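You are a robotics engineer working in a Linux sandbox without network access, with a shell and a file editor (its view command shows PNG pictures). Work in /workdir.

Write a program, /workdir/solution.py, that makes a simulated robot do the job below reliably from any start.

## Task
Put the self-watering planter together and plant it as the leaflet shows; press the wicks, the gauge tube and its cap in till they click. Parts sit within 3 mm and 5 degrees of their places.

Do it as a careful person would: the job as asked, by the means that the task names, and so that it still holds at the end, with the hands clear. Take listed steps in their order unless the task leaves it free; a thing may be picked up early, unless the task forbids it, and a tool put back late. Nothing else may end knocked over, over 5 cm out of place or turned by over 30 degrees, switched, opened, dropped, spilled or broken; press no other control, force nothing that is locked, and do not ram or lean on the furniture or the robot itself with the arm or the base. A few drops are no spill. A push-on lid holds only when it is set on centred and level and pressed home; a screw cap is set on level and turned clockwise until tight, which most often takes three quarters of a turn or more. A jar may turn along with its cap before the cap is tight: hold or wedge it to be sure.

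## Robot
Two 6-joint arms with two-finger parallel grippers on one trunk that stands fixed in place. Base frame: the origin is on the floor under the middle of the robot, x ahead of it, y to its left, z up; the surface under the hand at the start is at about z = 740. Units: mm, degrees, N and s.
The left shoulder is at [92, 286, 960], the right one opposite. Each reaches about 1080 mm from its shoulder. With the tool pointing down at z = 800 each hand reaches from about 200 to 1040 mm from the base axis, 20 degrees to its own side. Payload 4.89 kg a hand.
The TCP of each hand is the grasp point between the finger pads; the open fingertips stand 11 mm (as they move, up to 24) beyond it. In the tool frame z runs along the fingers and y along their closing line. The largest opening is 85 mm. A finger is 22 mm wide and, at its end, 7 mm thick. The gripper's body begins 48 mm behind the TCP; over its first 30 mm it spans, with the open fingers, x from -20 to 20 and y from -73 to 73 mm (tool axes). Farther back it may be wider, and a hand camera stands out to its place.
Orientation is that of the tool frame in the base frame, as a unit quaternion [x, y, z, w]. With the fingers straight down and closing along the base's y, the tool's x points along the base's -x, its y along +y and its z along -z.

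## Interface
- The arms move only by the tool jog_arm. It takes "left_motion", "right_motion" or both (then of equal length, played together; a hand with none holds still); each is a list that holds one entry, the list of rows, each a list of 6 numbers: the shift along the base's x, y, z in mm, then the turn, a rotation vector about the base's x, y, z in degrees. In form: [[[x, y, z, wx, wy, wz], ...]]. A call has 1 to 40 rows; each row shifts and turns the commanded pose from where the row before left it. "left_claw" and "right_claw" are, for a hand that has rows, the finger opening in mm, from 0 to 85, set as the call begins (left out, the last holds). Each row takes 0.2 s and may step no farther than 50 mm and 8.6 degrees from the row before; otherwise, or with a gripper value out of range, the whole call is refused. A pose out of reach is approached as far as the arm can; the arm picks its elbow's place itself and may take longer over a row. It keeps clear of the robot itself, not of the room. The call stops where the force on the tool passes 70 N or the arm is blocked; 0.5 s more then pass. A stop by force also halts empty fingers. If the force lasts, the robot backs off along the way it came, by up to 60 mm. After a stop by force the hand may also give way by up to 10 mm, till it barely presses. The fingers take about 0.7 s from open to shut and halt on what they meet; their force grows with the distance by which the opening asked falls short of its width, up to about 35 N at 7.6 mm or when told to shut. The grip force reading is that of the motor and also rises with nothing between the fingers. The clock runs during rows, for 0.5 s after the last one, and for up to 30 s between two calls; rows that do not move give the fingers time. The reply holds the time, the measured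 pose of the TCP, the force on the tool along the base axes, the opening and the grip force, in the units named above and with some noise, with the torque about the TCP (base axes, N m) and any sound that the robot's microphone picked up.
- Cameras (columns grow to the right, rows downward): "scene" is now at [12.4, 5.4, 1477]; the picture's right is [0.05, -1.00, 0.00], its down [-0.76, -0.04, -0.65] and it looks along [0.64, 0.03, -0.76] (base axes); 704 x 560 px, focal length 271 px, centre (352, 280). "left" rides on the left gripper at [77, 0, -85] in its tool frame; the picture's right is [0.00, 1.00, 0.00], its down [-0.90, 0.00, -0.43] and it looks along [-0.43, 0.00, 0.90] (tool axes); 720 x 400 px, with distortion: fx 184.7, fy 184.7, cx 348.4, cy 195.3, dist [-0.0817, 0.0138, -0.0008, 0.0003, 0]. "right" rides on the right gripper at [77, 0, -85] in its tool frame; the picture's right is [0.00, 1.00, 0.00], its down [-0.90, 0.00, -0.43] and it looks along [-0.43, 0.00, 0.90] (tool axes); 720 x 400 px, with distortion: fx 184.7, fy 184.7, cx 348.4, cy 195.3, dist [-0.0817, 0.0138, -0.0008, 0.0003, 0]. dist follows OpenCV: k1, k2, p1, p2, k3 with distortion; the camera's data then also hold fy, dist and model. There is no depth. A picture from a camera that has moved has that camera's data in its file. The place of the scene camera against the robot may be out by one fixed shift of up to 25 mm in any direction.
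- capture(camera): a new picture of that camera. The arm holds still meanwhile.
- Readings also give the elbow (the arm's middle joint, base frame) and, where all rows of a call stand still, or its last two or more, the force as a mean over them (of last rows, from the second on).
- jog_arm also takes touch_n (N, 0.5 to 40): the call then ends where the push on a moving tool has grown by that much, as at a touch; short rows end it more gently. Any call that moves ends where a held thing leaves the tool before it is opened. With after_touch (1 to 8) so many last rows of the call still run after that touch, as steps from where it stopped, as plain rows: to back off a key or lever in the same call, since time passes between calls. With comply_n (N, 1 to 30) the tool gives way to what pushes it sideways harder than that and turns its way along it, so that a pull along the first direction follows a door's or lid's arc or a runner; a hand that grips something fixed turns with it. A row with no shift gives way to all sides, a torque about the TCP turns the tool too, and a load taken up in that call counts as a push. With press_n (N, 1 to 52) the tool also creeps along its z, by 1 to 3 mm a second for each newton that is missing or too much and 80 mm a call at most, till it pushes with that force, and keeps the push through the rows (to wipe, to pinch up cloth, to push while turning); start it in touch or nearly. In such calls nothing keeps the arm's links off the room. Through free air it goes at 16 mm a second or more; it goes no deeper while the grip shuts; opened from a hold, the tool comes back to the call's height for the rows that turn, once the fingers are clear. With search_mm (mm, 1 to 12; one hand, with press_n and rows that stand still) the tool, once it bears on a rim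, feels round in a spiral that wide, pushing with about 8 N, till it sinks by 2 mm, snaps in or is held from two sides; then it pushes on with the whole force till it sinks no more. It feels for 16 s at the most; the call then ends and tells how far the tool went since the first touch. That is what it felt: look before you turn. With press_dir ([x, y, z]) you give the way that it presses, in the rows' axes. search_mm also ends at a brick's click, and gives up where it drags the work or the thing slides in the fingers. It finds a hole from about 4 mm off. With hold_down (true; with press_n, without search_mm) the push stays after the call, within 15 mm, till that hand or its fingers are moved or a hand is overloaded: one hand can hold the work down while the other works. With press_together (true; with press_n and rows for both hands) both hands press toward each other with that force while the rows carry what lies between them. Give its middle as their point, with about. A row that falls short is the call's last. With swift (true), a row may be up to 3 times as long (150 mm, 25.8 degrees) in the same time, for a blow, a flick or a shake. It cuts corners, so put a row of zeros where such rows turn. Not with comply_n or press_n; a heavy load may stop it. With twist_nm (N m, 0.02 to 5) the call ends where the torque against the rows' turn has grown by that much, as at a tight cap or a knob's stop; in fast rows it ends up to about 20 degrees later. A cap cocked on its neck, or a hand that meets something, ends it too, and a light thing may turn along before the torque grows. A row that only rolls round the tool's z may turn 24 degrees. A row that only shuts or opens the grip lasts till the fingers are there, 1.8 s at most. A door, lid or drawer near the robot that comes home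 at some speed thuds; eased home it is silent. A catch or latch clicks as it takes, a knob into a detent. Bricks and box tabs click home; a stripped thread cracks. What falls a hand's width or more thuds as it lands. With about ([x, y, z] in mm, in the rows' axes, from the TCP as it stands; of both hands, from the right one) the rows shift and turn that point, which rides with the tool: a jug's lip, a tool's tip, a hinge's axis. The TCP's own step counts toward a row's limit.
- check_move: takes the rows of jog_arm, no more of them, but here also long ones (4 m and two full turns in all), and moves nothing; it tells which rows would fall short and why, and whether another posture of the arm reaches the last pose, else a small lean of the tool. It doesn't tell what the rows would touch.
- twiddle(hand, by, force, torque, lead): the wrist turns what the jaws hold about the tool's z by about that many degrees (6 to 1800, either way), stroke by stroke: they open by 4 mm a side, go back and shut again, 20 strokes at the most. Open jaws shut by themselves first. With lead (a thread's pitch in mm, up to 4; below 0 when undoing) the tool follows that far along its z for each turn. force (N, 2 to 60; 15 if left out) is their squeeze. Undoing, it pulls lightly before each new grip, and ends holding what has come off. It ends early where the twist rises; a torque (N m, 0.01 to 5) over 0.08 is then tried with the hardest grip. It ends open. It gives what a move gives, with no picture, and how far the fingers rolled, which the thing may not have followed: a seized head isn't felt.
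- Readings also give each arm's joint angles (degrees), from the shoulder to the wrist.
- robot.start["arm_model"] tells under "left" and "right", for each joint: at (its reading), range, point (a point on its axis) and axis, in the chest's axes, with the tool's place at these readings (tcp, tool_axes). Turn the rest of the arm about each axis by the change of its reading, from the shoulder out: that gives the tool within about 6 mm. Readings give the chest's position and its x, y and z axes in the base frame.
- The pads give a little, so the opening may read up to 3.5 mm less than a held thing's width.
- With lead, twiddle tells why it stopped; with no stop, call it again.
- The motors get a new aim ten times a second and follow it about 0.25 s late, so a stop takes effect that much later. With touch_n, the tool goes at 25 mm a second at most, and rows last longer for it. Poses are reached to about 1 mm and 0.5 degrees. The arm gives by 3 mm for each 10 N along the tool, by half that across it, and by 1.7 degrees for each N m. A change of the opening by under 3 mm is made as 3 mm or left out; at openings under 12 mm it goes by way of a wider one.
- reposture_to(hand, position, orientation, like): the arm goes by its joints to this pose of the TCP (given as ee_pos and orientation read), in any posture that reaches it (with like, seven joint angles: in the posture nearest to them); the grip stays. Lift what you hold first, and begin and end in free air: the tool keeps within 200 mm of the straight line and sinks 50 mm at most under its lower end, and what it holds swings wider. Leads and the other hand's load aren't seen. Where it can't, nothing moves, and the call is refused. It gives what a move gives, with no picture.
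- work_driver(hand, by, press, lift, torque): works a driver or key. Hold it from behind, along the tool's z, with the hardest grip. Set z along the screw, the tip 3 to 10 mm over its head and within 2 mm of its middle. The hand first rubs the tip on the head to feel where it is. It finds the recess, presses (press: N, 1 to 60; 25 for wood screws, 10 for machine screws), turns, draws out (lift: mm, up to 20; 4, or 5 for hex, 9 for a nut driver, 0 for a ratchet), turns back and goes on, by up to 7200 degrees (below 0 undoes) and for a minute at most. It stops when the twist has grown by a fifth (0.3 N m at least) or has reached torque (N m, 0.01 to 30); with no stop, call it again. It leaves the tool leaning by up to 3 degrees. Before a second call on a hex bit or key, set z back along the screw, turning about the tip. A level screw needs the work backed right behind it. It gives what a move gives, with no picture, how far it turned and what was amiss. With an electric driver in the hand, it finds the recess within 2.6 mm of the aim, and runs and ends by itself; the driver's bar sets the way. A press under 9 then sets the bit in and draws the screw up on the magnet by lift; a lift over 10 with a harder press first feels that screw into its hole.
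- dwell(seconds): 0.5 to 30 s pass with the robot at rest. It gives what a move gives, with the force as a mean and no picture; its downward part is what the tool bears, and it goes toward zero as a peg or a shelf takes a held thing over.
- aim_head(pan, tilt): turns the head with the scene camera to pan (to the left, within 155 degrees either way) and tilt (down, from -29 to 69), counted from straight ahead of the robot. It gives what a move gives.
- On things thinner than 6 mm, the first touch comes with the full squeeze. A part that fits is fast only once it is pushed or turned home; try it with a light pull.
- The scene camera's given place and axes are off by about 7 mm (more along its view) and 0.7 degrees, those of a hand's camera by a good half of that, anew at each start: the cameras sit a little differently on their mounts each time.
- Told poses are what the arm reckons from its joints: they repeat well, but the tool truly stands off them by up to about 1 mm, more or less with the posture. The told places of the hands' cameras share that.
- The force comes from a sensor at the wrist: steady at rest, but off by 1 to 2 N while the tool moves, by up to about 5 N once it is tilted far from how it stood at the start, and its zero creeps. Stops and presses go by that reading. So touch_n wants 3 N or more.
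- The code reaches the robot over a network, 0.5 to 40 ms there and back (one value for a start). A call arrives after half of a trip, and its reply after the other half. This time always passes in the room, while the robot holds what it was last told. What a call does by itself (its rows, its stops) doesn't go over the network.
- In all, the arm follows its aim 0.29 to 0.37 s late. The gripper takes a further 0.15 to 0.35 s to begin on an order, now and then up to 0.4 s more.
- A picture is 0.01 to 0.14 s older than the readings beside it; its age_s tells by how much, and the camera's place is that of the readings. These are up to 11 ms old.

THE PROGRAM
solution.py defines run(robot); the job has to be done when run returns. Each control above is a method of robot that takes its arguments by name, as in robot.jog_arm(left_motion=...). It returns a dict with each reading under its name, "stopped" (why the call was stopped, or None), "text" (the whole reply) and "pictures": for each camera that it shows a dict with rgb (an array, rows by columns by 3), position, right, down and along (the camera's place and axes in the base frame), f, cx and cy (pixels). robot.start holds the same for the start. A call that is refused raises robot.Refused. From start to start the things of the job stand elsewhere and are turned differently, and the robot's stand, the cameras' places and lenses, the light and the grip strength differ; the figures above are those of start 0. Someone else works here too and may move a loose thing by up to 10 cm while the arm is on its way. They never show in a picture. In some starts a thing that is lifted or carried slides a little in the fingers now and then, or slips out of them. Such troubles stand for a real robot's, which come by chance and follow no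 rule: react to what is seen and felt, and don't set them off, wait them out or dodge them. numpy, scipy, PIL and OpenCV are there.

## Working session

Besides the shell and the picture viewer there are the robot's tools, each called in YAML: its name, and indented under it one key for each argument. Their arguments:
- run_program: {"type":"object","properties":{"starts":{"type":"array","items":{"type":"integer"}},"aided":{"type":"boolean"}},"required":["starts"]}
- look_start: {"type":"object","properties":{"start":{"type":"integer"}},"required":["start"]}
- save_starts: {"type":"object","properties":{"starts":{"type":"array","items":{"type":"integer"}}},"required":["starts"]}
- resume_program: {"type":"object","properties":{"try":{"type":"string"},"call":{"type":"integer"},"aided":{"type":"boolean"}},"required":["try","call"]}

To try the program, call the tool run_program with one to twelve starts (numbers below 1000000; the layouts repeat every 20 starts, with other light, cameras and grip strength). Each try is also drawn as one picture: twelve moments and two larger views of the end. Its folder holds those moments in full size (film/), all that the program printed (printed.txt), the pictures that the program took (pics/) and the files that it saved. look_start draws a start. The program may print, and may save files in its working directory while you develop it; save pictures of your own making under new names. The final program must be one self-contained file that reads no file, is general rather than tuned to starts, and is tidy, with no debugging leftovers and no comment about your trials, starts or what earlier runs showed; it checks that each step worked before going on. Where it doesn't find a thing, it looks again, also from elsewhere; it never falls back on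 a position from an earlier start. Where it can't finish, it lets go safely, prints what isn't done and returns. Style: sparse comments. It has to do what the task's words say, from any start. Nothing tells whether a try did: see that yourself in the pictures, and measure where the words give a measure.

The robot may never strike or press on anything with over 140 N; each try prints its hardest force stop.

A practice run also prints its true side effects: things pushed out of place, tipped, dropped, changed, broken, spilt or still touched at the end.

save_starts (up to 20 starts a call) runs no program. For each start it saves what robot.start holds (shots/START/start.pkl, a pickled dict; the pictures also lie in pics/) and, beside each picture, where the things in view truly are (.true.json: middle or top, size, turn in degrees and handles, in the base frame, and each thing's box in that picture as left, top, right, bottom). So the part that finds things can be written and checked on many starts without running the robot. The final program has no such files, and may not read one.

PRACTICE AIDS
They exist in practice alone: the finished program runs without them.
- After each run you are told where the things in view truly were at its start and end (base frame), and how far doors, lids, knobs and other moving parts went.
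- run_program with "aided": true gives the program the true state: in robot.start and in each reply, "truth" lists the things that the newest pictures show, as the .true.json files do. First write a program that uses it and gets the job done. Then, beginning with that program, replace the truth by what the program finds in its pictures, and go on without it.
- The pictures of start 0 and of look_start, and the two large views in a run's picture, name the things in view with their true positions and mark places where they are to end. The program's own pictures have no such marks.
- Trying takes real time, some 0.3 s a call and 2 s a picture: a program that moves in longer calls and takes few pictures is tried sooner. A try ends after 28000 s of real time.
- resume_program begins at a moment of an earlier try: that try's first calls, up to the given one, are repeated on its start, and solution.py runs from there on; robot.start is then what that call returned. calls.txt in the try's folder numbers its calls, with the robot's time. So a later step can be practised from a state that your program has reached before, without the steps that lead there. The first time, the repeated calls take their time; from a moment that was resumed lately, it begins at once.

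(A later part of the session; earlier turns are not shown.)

```bash
cd /workdir && ls && wc -l src/*.py && ls runs 2>/dev/null | tail -5
```

```text
pics
runs
shots
solution.py
src
start0
tools
v
  105 src/a_head.py
  133 src/b_view.py
  152 src/c_fit.py
  295 src/d_kinds.py
  174 src/e_scene.py
  170 src/f_arm.py
  153 src/g_plan.py
  317 src/h_worker.py
  147 src/i_job.py
 1646 total
054_start102
054_start103
054_start105
054_start111
054_start116
```

```bash
cd /workdir && cat tools/build.py && cat tools/acc.py && cat tools/dbg.py
```

```text
"""build.py final | build.py [until=NAME] [from=RUN/NAME]"""
import sys,glob,base64,pickle,re
src=''.join(open(f).read() for f in sorted(glob.glob('/workdir/src/*.py')))
a=dict(x.split('=') for x in sys.argv[1:] if '=' in x)
if 'final' in sys.argv: src=''.join(l for l in src.splitlines(True) if '#DBG' not in l)
else:
    state=''
    if 'from' in a:
        r,n=a['from'].split('/'); b=open(glob.glob(f'/workdir/runs/{r}*/state_{n}.pkl')[0],'rb').read(); state=base64.b64encode(b).decode(); print('call',pickle.loads(b)['call'])
    src+=f'\nSTATE={state!r}\nUNTIL={a.get("until","").replace("_"," ")!r}\n'+open('/workdir/tools/dbg.py').read()
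open('/workdir/solution.py','w').write(src); compile(src,'s','exec')
"""acc.py RUNPREFIX..: true offsets of placed parts from their places (last truth seen)"""
import sys,glob,pickle,numpy as np
OFF={'green':(0,0),'pink':(1,-1),'purple':(0,1.4),'white':(.7,-.7)}
def R(a): a=np.radians(a); return np.array([[np.cos(a),-np.sin(a)],[np.sin(a),np.cos(a)]])
for pre in sys.argv[1:]:
  for d in sorted(glob.glob(f'/workdir/runs/{pre}*')):
    V=pickle.load(open(d+'/views.pkl','rb')); last={}; B={}
    for v in V:
        T=v.get('truth') or []
        if isinstance(T,dict): T=T['things']
        for q in T: last[q['name']]=q
        if 'stoneware trough' in last:
            tr=last['stoneware trough']; loc=lambda c:R(-tr['yaw'])@(np.array(c[:2])-tr['centre'][:2])
            for q in T:
                if 'basket' in q['name'] and abs(q['centre'][2]-805)<3: p=loc(q['centre']); i=int(round((p[0]+138)/74)); B[i]=p-[-138+74*i,12]
    s=''
    for i,c in enumerate(OFF):
        q=[q for n,q in last.items() if n.startswith(c) and 'seedling' in n]
        if q and abs(q[0]['centre'][2]-838)<6:
            q=q[0]; e=loc(np.array(q['centre'][:2])-R(q['yaw'])@OFF[c])-[-138+74*i,12]; b=B.get(i,np.zeros(2))
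            s+=f" | {c[:2]} {np.hypot(*e):.1f} inb {np.hypot(*(e-b)):.1f} b {np.hypot(*b):.1f} t{q['tilt']}"
    print(d[-11:],s)
import pickle,base64
LOG=open('log.txt','w'); CALLS=[0]; VIEWS=[]
def fmt(x):
    if isinstance(x,(float,np.floating)): return f'{x:.2f}'
    if isinstance(x,np.ndarray): return '['+' '.join(f'{v:.1f}' for v in x)+']'
    if isinstance(x,tuple): return ' '.join(map(fmt,x))
    return str(x)
def note(*a): LOG.write(f'{CALLS[0]} '+' '.join(map(fmt,a))+'\n'); LOG.flush()
def trace_call(h,last,reply,o):
    t=reply['text']; extra=[l for l in t.split('\n') if any(w in l.lower() for w in ('sound','heard','click','snap','thud','short','slip','left the'))]
    if reply['stopped'] or extra: note('   !',reply['stopped'],*extra)
    note('~',h.side[0],h.pose.p,'err',h.pose.p-last.p,turn_between(last,h.pose),'F',h.force,'gap',h.gap,h.squeeze,'t',reply['time_s'])
def trace_view(h,p,pose):
    VIEWS.append(dict(n=p.get('n'),side=h.side,pose=(pose.p,pose.R),mount=(h.mount.p,h.mount.R),white=h.white,gap=h.gap,hold=h.load and (str(h.load),h.hold.p,h.hold.R),things=dump_things(JOB[0])))
    VIEWS[-1]['truth']=p.get('truth'); compare(h,p.get('truth'),pose)
    note('~ view',p.get('n')); pickle.dump(VIEWS,open('views.pkl','wb'))
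JOB=[None]
def kind_names():
    names={id(v):k for k,v in globals().items() if isinstance(v,Kind)}; names.update({id(v):f'LABELS["{k}"]' for k,v in LABELS.items()}); names.update({id(v):f'FLAT_LABELS[{k}]' for k,v in enumerate(FLAT_LABELS)}); return names
def dump_things(job):
    T=job.scene.things; n=kind_names()
    return [(n[id(t.kind)],t.pose.p,t.pose.R,t.colour,T.index(t.on) if t.on else None) for t in T]
def checkpoint(job,name):
    note('==',name)
    pickle.dump(dict(name=name,call=CALLS[0],low=job.scene.low,high=job.scene.high,things=dump_things(job),hands=[(h.mount.p,h.mount.R,h.white,h.pose.p,h.pose.R,h.claw) for h in job.hands]),open(f'state_{name.replace(" ","_")}.pkl','wb'))
def resume(job,steps):
    JOB[0]=job; robot=job.hands[0].robot
    class Count:
        start=robot.start
        def __getattr__(s,n):
            def f(**k):
                r=getattr(robot,n)(**k); CALLS[0]+=1
                if n=='capture':
                    for p in r['pictures'].values(): p['n']=CALLS[0]; p['truth']=r.get('truth')
                return r
            return f
    for h in job.hands: h.robot=Count()
    names=[s[0] for s in steps]; first=0
    if STATE:
        st=pickle.loads(base64.b64decode(STATE)); first=names.index(st['name']); CALLS[0]=st['call']; S=job.scene; S.low,S.high=st['low'],st['high']
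        for k,p,R,c,o in st['things']: S.add(eval(k),Pose(p,R),c)
        for t,q in zip(S.things,st['things']): t.on=None if q[4] is None else S.things[q[4]]
        for t in S.things: t.fitted=t.on is not None and t.on.kind in (TROUGH,DECK); t.loose=t.on is None or t.kind is CAP and not t.fitted
        for h,(mp,mR,w,p,R,c) in zip(job.hands,st['hands']): h.mount,h.white,h.pose,h.claw=Pose(mp,mR),w,Pose(p,R),c
    return steps[first:names.index(UNTIL)+1 if UNTIL else None]

FLAGGED={}
def compare(h,T,pose):
    if not T: return
    if isinstance(T,dict): T=T['things']
    for t in JOB[0].scene.things:
        key=t.kind.name.split()[-1]
        C=[q for q in T if q['name'].endswith(key) and q['name'].startswith(t.colour)]
        if not C: continue
        P=(pose*h.hold if t is h.load else t.pose)*t.kind.rest
        mid=P([0,0,{'wick':19,'basket':22,'label':22,'float':54,'tube':57,'cap':7,'deck':12.5,'trough':37.5,'seedling':51}.get(key,0)])
        if t.lost or key in('rack','leaflet'): continue
        q=min(C,key=lambda q:np.linalg.norm(q['centre']-mid)); e=q['centre']-mid
        if t.colour and t.kind is SEEDLING: e=e-UP*(1 if t.colour in('pink','white') else -1)-flat(0,0,q['yaw'],0)({'green':(0,0,0),'pink':(1,-1,0),'purple':(0,1.4,0),'white':(.7,-.7,0)}[t.colour])
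        d=np.linalg.norm(e)
        if key in('wick','basket') and d>30 and not(key=='basket' and len(C)==4): continue
        if t is h.load: note('   T held' if d>2 or abs(q['tilt']-P.tilt)>2 else '~ T held',t,e,'tilt',q['tilt'],'yaw',wrap(q['yaw']-P.yaw))
        elif not any(t is k.load for k in JOB[0].hands) and (d>3.5 or abs(q['tilt']-P.tilt)>3) and np.linalg.norm(e-FLAGGED.get(id(t),99))>2.5:
            FLAGGED[id(t)]=e; note('   T off',t,mid,e,'tilt',q['tilt'])

def inject(names):
    """Drops the named things once, part way along their carry."""
    real=Worker.travel; left=list(names)
    def travel(self,hand,goal,claw=None):
        t=hand.load
        for item in list(left):
            if t and str(t)==item[0] and hand.pose.p[2]<990:
                left.remove(item); path=self.planner.way(hand,goal,30); k=max(1,int(len(path)*item[1]))
                hand.jog(path[:k],still=0); hand.load=None; t.pose,t.lost=hand.pose*hand.hold,True
                with suppress(Trouble): hand.jog(path[k:k+item[2]],hand.gap+22,still=3)
                with suppress(Trouble): hand.jog([],still=5)
                note('INJECT',t,t.pose.p); raise Trouble('injected')
        return real(self,hand,goal,claw)
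    Worker.travel=travel
```

```bash
cd /workdir && cat src/a_head.py src/b_view.py src/c_fit.py
```

```text
"""Assembles and plants the self-watering planter in the order of its leaflet.

Each hand camera is calibrated on its own gripper's outline. Things are found by
matching their known shapes against several pictures, and measured again from close
by before each grasp. Units: mm, degrees, N.
"""
from contextlib import suppress
from functools import lru_cache
from itertools import islice

import cv2
import numpy as np
from scipy.optimize import linear_sum_assignment
from scipy.spatial.transform import Rotation as Rot

TABLE = 740.0
UP = np.array([0.0, 0.0, 1.0])
DOWN = Rot.from_quat([0, 1, 0, 0])
STILL = [0.0] * 6


class Trouble(Exception):
    """A step did not work."""


def unit(v):
    v = np.asarray(v, float)
    return v / (np.linalg.norm(v, axis=-1, keepdims=True) + 1e-12)


def wrap(angle):
    return (angle + 180) % 360 - 180


def spin(rotvec):
    return Rot.from_rotvec(np.asarray(rotvec, float), degrees=True).as_matrix()


def swing(a, b):
    """The smallest turn, as a rotation vector, that takes direction a to b."""
    axis = np.cross(a, b)
    return unit(axis) * np.degrees(np.arctan2(np.linalg.norm(axis), np.dot(a, b)))


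def heading(angle):
    return np.array([np.cos(np.radians(angle)), np.sin(np.radians(angle)), 0.0])


class Pose:
    def __init__(self, p=(0, 0, 0), R=np.eye(3)):
        self.p = np.array(p, float)
        self.R = np.array(R, float)

    def __call__(self, points):
        return np.asarray(points, float) @ self.R.T + self.p

    def __mul__(self, other):
        return Pose(self(other.p), self.R @ other.R)

    def inv(self):
        return Pose(-self.R.T @ self.p, self.R.T)

    def moved(self, shift):
        return Pose(self.p + shift, self.R)

    def raised(self, dz):
        return self.moved(UP * dz)

    def backed(self, by):
        return self.moved(-self.z * by)

    def turned(self, rotvec):
        return Pose(self.p, spin(rotvec) @ self.R)

    def at_height(self, z):
        return self.raised(z - self.p[2])

    @property
    def z(self):
        return self.R[:, 2]

    @property
    def yaw(self):
        return np.degrees(np.arctan2(self.R[1, 0], self.R[0, 0]))

    @property
    def tilt(self):
        return np.degrees(np.arccos(np.clip(self.R[2, 2], -1, 1)))


def flat(x, y, yaw=0.0, z=TABLE):
    return Pose([x, y, z], spin([0, 0, yaw]))


def tool_pose(p, yaw=0.0, lean=(0, 0, 0)):
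    """Fingers down, the camera looking toward yaw; lean is a turn added to that."""
    return Pose(p, spin(lean) @ spin([0, 0, yaw]) @ DOWN.as_matrix())


def apart(a, b):
    return np.linalg.norm(a.p[:2] - b.p[:2])


def turn_between(a, b):
    return Rot.from_matrix(b.R @ a.R.T).as_rotvec(degrees=True)


# ---------------------------------------------------------------- the gripper

LENS = Pose([77, 0, -85], np.array([[0, 1, 0], [-0.9025, 0, -0.4306], [-0.4306, 0, 0.9025]]).T)


def tip_reach(gap):
    """How far the fingertips stand beyond the TCP."""
    return np.sqrt(57.15 ** 2 - (gap / 2 - 5.4) ** 2) - 32.9


def box(x, y, z):
    return np.array([[a, b, c] for a in x for b in y for c in z], float)


def gripper_parts(gap):
    """Convex pieces of the gripper in the tool frame, the two pads first."""
    g, tip = gap / 2, tip_reach(gap)
    crank = (62.0 - 7 * (1 - gap / 85) ** 2, -63.5 - 23.7 * gap / 85)

    def link(a, b, half, width):
        n = unit([b[1] - a[1], a[0] - b[0]]) * half
        return np.array([[x, p[0] + s * n[0], p[1] + s * n[1]]
                         for x in (-width, width) for p in (a, b) for s in (-1, 1)])

    half = [box((-11, 11), (g, g + 7), (tip - 38, tip)),
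            box((-7.5, 7.5), (g + 6, g + 13), (tip - 42, tip - 12)),
            box((-15, 15), (g + 1, g + 30), (tip - 56, tip - 41)),
            link((g + 7.3, tip - 46), (12.7, -77), 7.5, 19.5),
            link((g + 24, tip - 50), crank, 7, 14)]
    parts = [p * [1, s, 1] for p in half for s in (1, -1)]
    return parts + [box((-12, 12), (-15, 15), (-70, -48)), box((-20, 20), (-24, 24), (-80, -58))]


# ---------------------------------------------------------------- pictures

class View:
    """A hand camera's picture with the place it was taken from."""

    def __init__(self, picture, lens, gap, white=1.0):
        self.raw = picture["rgb"].astype(np.float32)
        self.white = white
        self.lens = lens
        self.focal = np.array([picture["f"], picture.get("fy", picture["f"])])
        self.centre = np.array([picture["cx"], picture["cy"]]) - 0.5
        self.dist = np.array(picture["dist"], float)
        self.size = np.array(self.raw.shape[1::-1])
        self.gap = gap
        self.free = np.ones(self.raw.shape[:2], np.uint8)
        self.layers = {}

    def layer(self, mix):
        """A blend of the colour channels, scaled so that the table reads 1.
        With a fourth entry it blends their logarithms, on which shade has no effect."""
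        if mix not in self.layers:
            scaled = self.raw / self.white
            self.layers[mix] = ((np.log(scaled + 0.02) if mix[3:] else scaled) @ np.array(mix[:3])).astype(np.float32)
        return self.layers[mix]

    def plain(self, points):
        """Undistorted picture coordinates, in focal lengths."""
        q = (np.asarray(points, float) - self.lens.p) @ self.lens.R
        return q[..., :2] / np.maximum(q[..., 2:], 1.0)

    def project(self, points):
        n = np.clip(self.plain(points), -4, 4)
        x, y = n[..., 0], n[..., 1]
        k1, k2, p1, p2, k3 = self.dist
        r = x * x + y * y
        g = 1 + r * (k1 + r * (k2 + r * k3))
        d = np.stack([x * g + 2 * p1 * x * y + p2 * (r + 2 * x * x),
                      y * g + p1 * (r + 2 * y * y) + 2 * p2 * x * y], -1)
        return d * self.focal + self.centre

    def rays(self, pixels):
        pixels = np.asarray(pixels, float)
        n = ((pixels - self.centre) / self.focal).reshape(-1, 1, 2)
        n = cv2.undistortPointsIter(n, np.eye(3), self.dist, None, None, (3, 30, 1e-6))
        n = n.reshape(pixels.shape)
        return np.concatenate([n, np.ones_like(n[..., :1])], -1) @ self.lens.R.T

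    def on_level(self, pixels, z):
        rays = self.rays(pixels)
        return self.lens.p + rays * (z - self.lens.p[2]) / np.minimum(rays[..., 2:], -1e-3)

    def paint(self, mask, cloud, value=1):
        hull = cv2.convexHull(np.clip(self.project(cloud), -2000, 2000).round().astype(np.int32))
        cv2.fillConvexPoly(mask, hull, value)

    def hide(self, *clouds):
        mask = np.zeros_like(self.free)
        for cloud in clouds:
            self.paint(mask, cloud)
        self.free &= 1 - cv2.dilate(mask, np.ones((5, 5), np.uint8))

    def hide_gripper(self, tool):
        self.hide(*map(tool, gripper_parts(self.gap)))
        self.free[323:] = 0

    def sample(self, image, pixels, nearest=False):
        pixels = np.asarray(pixels, np.float32)
        count = pixels.size // 2
        rows = np.resize(pixels, (count // 1000 + 1, min(count + 1, 1000), 2))
        out = cv2.remap(image, rows, None, cv2.INTER_NEAREST if nearest else cv2.INTER_LINEAR)
        return out.reshape((-1,) + image.shape[2:])[:count].reshape(pixels.shape[:-1] + image.shape[2:])

    def sees(self, pixels):
        return self.sample(self.free, pixels, True) > 0

    def edges(self, image, pixels, normals, reach, contrast):
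        """Offsets along the normals to where the image falls most steeply, with weights."""
        steps = np.arange(-reach - 1.5, reach + 1.51, 0.5)
        profile = self.sample(image, pixels[:, None] + steps[:, None] * normals[:, None])
        profile = cv2.GaussianBlur(profile, (3, 5), 0, borderType=cv2.BORDER_REPLICATE)
        fall = profile[:, :-4] - profile[:, 4:]
        steps = steps[2:-2]
        best = np.argmax((fall * np.exp(-0.5 * (steps / (reach + 0.5)) ** 2))[:, 1:-1], 1) + 1
        a, b, c = (fall[np.arange(len(best)), best + k] for k in (-1, 0, 1))
        offset = steps[best] + 0.25 * np.clip((a - c) / np.minimum(a - 2 * b + c, -1e-6), -2, 2)
        weight = np.clip(b / contrast, 0, 1) ** 2 * (b >= np.maximum(a, c) - 0.02 * contrast)
        return offset, weight


def solve_step(jacobian, offset, weight, scale, stiffness=0.0, pull=0.0):
    """A robust least-squares step; stiffness ties it to pull."""
    step = np.zeros(jacobian.shape[1])
    tie = np.diag(np.broadcast_to(stiffness, step.shape) + 1e-6)
    for widen in (4, 2, 1.4, 1, 1):
        w = weight / (1 + ((offset - jacobian @ step) / (scale * widen)) ** 2) ** 2
        step = np.linalg.solve((jacobian.T * w) @ jacobian + tie,
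                               (jacobian.T * w) @ offset + tie @ np.broadcast_to(pull, step.shape))
    return step


# ---------------------------------------------------------------- matching outlines

def ring(radius, z=0.0, x=0.0, y=0.0, count=32):
    return np.array([heading(a) * radius + [x, y, z] for a in np.arange(count) * 360 / count])


def oblong(length, width, z=0.0, x=0.0, y=0.0):
    return np.array([[-1, -1, 0], [1, -1, 0], [1, 1, 0], [-1, 1, 0]]) * [length / 2, width / 2, 0] + [x, y, z]


def turned_solid(*profile, x=0.0, y=0.0):
    return np.vstack([ring(radius, z, x, y) for radius, z in profile])


def trace(starts, ends, spacing):
    """Points spread along straight pieces, and their directions."""
    counts = np.maximum(np.linalg.norm(ends - starts, axis=1) / spacing, 1).astype(int)
    piece = np.repeat(np.arange(len(counts)), counts)
    share = np.concatenate([(np.arange(n) + 0.5) / n for n in counts])
    span = (ends - starts)[piece]
    return starts[piece] + span * share[:, None], unit(span)


class Lines:
    """Edges of a thing; seen along each, the mix is higher on the left."""

    def __init__(self, starts, ends, mix, contrast, spacing=4.0):
        self.points, self.along = trace(np.array(starts, float), np.array(ends, float), spacing)
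        self.mix, self.contrast = mix, contrast

    def outline(self, view, pose):
        return self.points, self.along


class Face(Lines):
    """The border of a level face. Where its side wall faces the camera, the wall's foot stands in;
    only=True keeps just those stretches, only=False just the others."""

    def __init__(self, corners, mix, contrast, depth=0.0, only=None, spacing=4.0):
        super().__init__(corners, np.roll(corners, -1, 0), mix, contrast, spacing)
        self.depth, self.only = depth, only

    def outline(self, view, pose):
        eye = pose.inv()(view.lens.p)
        facing = np.sum(np.cross(self.along, UP) * (eye - self.points), 1) > 0
        points = self.points - np.outer(facing * self.depth, UP)
        keep = slice(None) if self.only is None else facing == self.only
        return points[keep], self.along[keep]


class Solid:
    """The silhouette of a convex body, between two heights."""

    def __init__(self, cloud, mix, contrast, span=(-1e3, 1e3), spacing=2.0):
        self.cloud, self.mix, self.contrast, self.span, self.spacing = cloud, mix, contrast, span, spacing

    def outline(self, view, pose):
        flat_view = view.plain(pose(self.cloud)).astype(np.float32)
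        hull = self.cloud[cv2.convexHull(flat_view, clockwise=True, returnPoints=False)[:, 0]]
        points, along = trace(hull, np.roll(hull, -1, 0), self.spacing)
        keep = (points[:, 2] >= self.span[0]) & (points[:, 2] <= self.span[1])
        return points[keep], along[keep]


class Placed:
    """Edges given in another frame, which stands at place."""

    def __init__(self, part, place):
        self.part, self.place, self.mix, self.contrast = part, place, part.mix, part.contrast

    def outline(self, view, pose):
        points, along = self.part.outline(view, pose * self.place)
        return self.place(points), along @ self.place.R.T


def measure(parts, pose, view, reach):
    """Offsets of a thing's edges in a picture, their weights, and how a move changes them."""
    rows = [np.zeros((0, 8))]
    for part in parts:
        points, along = part.outline(view, pose)
        world = pose(points)
        pixels = view.project(world)
        keep = view.sees(pixels) & (np.linalg.norm(view.plain(world), axis=1) < 2.0)
        if keep.any():
            world, pixels = world[keep], pixels[keep]
            slope = np.stack([view.project(world + 0.1 * axis) - pixels for axis in np.eye(3)], 2) * 10
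            tangent = unit(np.einsum("nij,nj->ni", slope, along[keep] @ pose.R.T))
            normal = np.c_[-tangent[:, 1], tangent[:, 0]]
            offset, weight = view.edges(view.layer(part.mix), pixels, normal, reach, part.contrast)
            gain = np.einsum("nij,ni->nj", slope, normal)
            rows.append(np.c_[offset, weight, gain, np.radians(np.cross(world - pose.p, gain))])
    return np.vstack(rows)


LEVEL = (1e-3, 1e-3, 1e6, 1e8, 1e8, 1e-2)
ROUND = (1e-3, 1e-3, 1e6, 1e8, 1e8, 1e8)


def fit(parts, start, views, stiffness=LEVEL, reaches=(6, 4, 2.5, 2)):
    """The pose whose outline best matches the views, and the share of it that is borne out.
    stiffness ties the shifts and turns, in the thing's own axes, to the start."""
    pose = start
    for reach in reaches:
        rows = np.vstack([measure(parts, pose, view, reach) for view in views])
        if len(rows) < 8:
            return start, 0.0
        jacobian = np.c_[rows[:, 2:5] @ pose.R, rows[:, 5:] @ pose.R]
        back = np.r_[(start.p - pose.p) @ pose.R, turn_between(pose, start) @ pose.R]
        step = solve_step(jacobian, rows[:, 0], rows[:, 1], 0.35 * reach, stiffness, back)
        pose = pose * Pose(step[:3], spin(step[3:]))
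    return pose, float(np.mean(rows[:, 1] * (abs(rows[:, 0] - jacobian @ step) < 1.2)))


LIGHT, DARK = (0.33, 0.34, 0.33), (-0.33, -0.34, -0.33)
WARM, GREEN = (1.0, 0.0, -1.0), (0.0, 0.3, -1.0)
ORANGE = (1.0, -0.3, -0.7, "log")

# Silhouette of one half of the open gripper, as straight pieces in the tool frame.
HALF = np.array([
    [13.23, -69.21, -68.73, 13.04, -72.48, -44.41], [-10.67, -61.16, -42.51, -10.77, -58.71, -61.83],
    [18.27, -29.17, -67.39, 18.19, -38.4, -56.56], [17.71, -30.75, -47.6, 18.13, -21.52, -58.41],
    [-9.86, -42.28, 6.13, -9.52, -42.08, -23.34], [6.73, -42.25, 10.02, -6.32, -42.2, 9.87],
    [8.04, -55.27, -22.54, 7.99, -55.24, -1.89], [11.28, -14.08, -48.98, 11.27, -8.85, -48.98],
    [7.91, -65.32, -33.52, 7.94, -60.95, -31.89], [13.54, -70.59, -36.95, 12.69, -68.44, -34.89],
    [9.62, -21.03, -53.35, 9.07, -18.18, -51.19], [10.02, -46.58, 8.81, 10.32, -42.95, 8.69],
    [14.62, -53.83, -34.81, 14.29, -52.96, -31.87]]).reshape(-1, 2, 3)
SILHOUETTE = np.vstack([HALF, HALF[:, ::-1] * [1, -1, 1]])


def find_mount(pictures):
    """Where a hand camera sits on its tool, from pictures of the open gripper."""
    blend = np.percentile([p["rgb"] for p in pictures], 70, axis=0)
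    view = View(dict(pictures[0], rgb=blend), Pose(), 85)
    view.free[394:] = 0
    outline = [Lines(SILHOUETTE[:, 0], SILHOUETTE[:, 1], LIGHT, 20, 1.0)]
    outline[0].points = LENS.inv()(outline[0].points)
    outline[0].along = outline[0].along @ LENS.R
    tries = []
    for first in (12, 20, 30):
        rough, _ = fit(outline, Pose(), [view], (0.5, 0.5, 0.2, 500, 500, 500), (first, first, 12, 8, 5))
        tries.append(fit(outline, rough, [view], (0.002, 0.002, 0.002, 0.3, 0.3, 0.3), (4, 3, 2, 2)))
    error, quality = max(tries, key=lambda t: t[1])
    return LENS * error.inv(), quality


def table_colour(pictures):
    pixels = np.vstack([p["rgb"][:220:4, ::4].reshape(-1, 3) for p in pictures]).astype(np.float32)
    blueness = np.log((pixels[:, 2] + 1) / (pixels[:, 0] + 1))
    lit = pixels[:, 2] > 0.7 * np.median(pixels[:, 2])
    return np.median(pixels[lit & (blueness > np.percentile(blueness[lit], 70) - 0.15)], 0)
```

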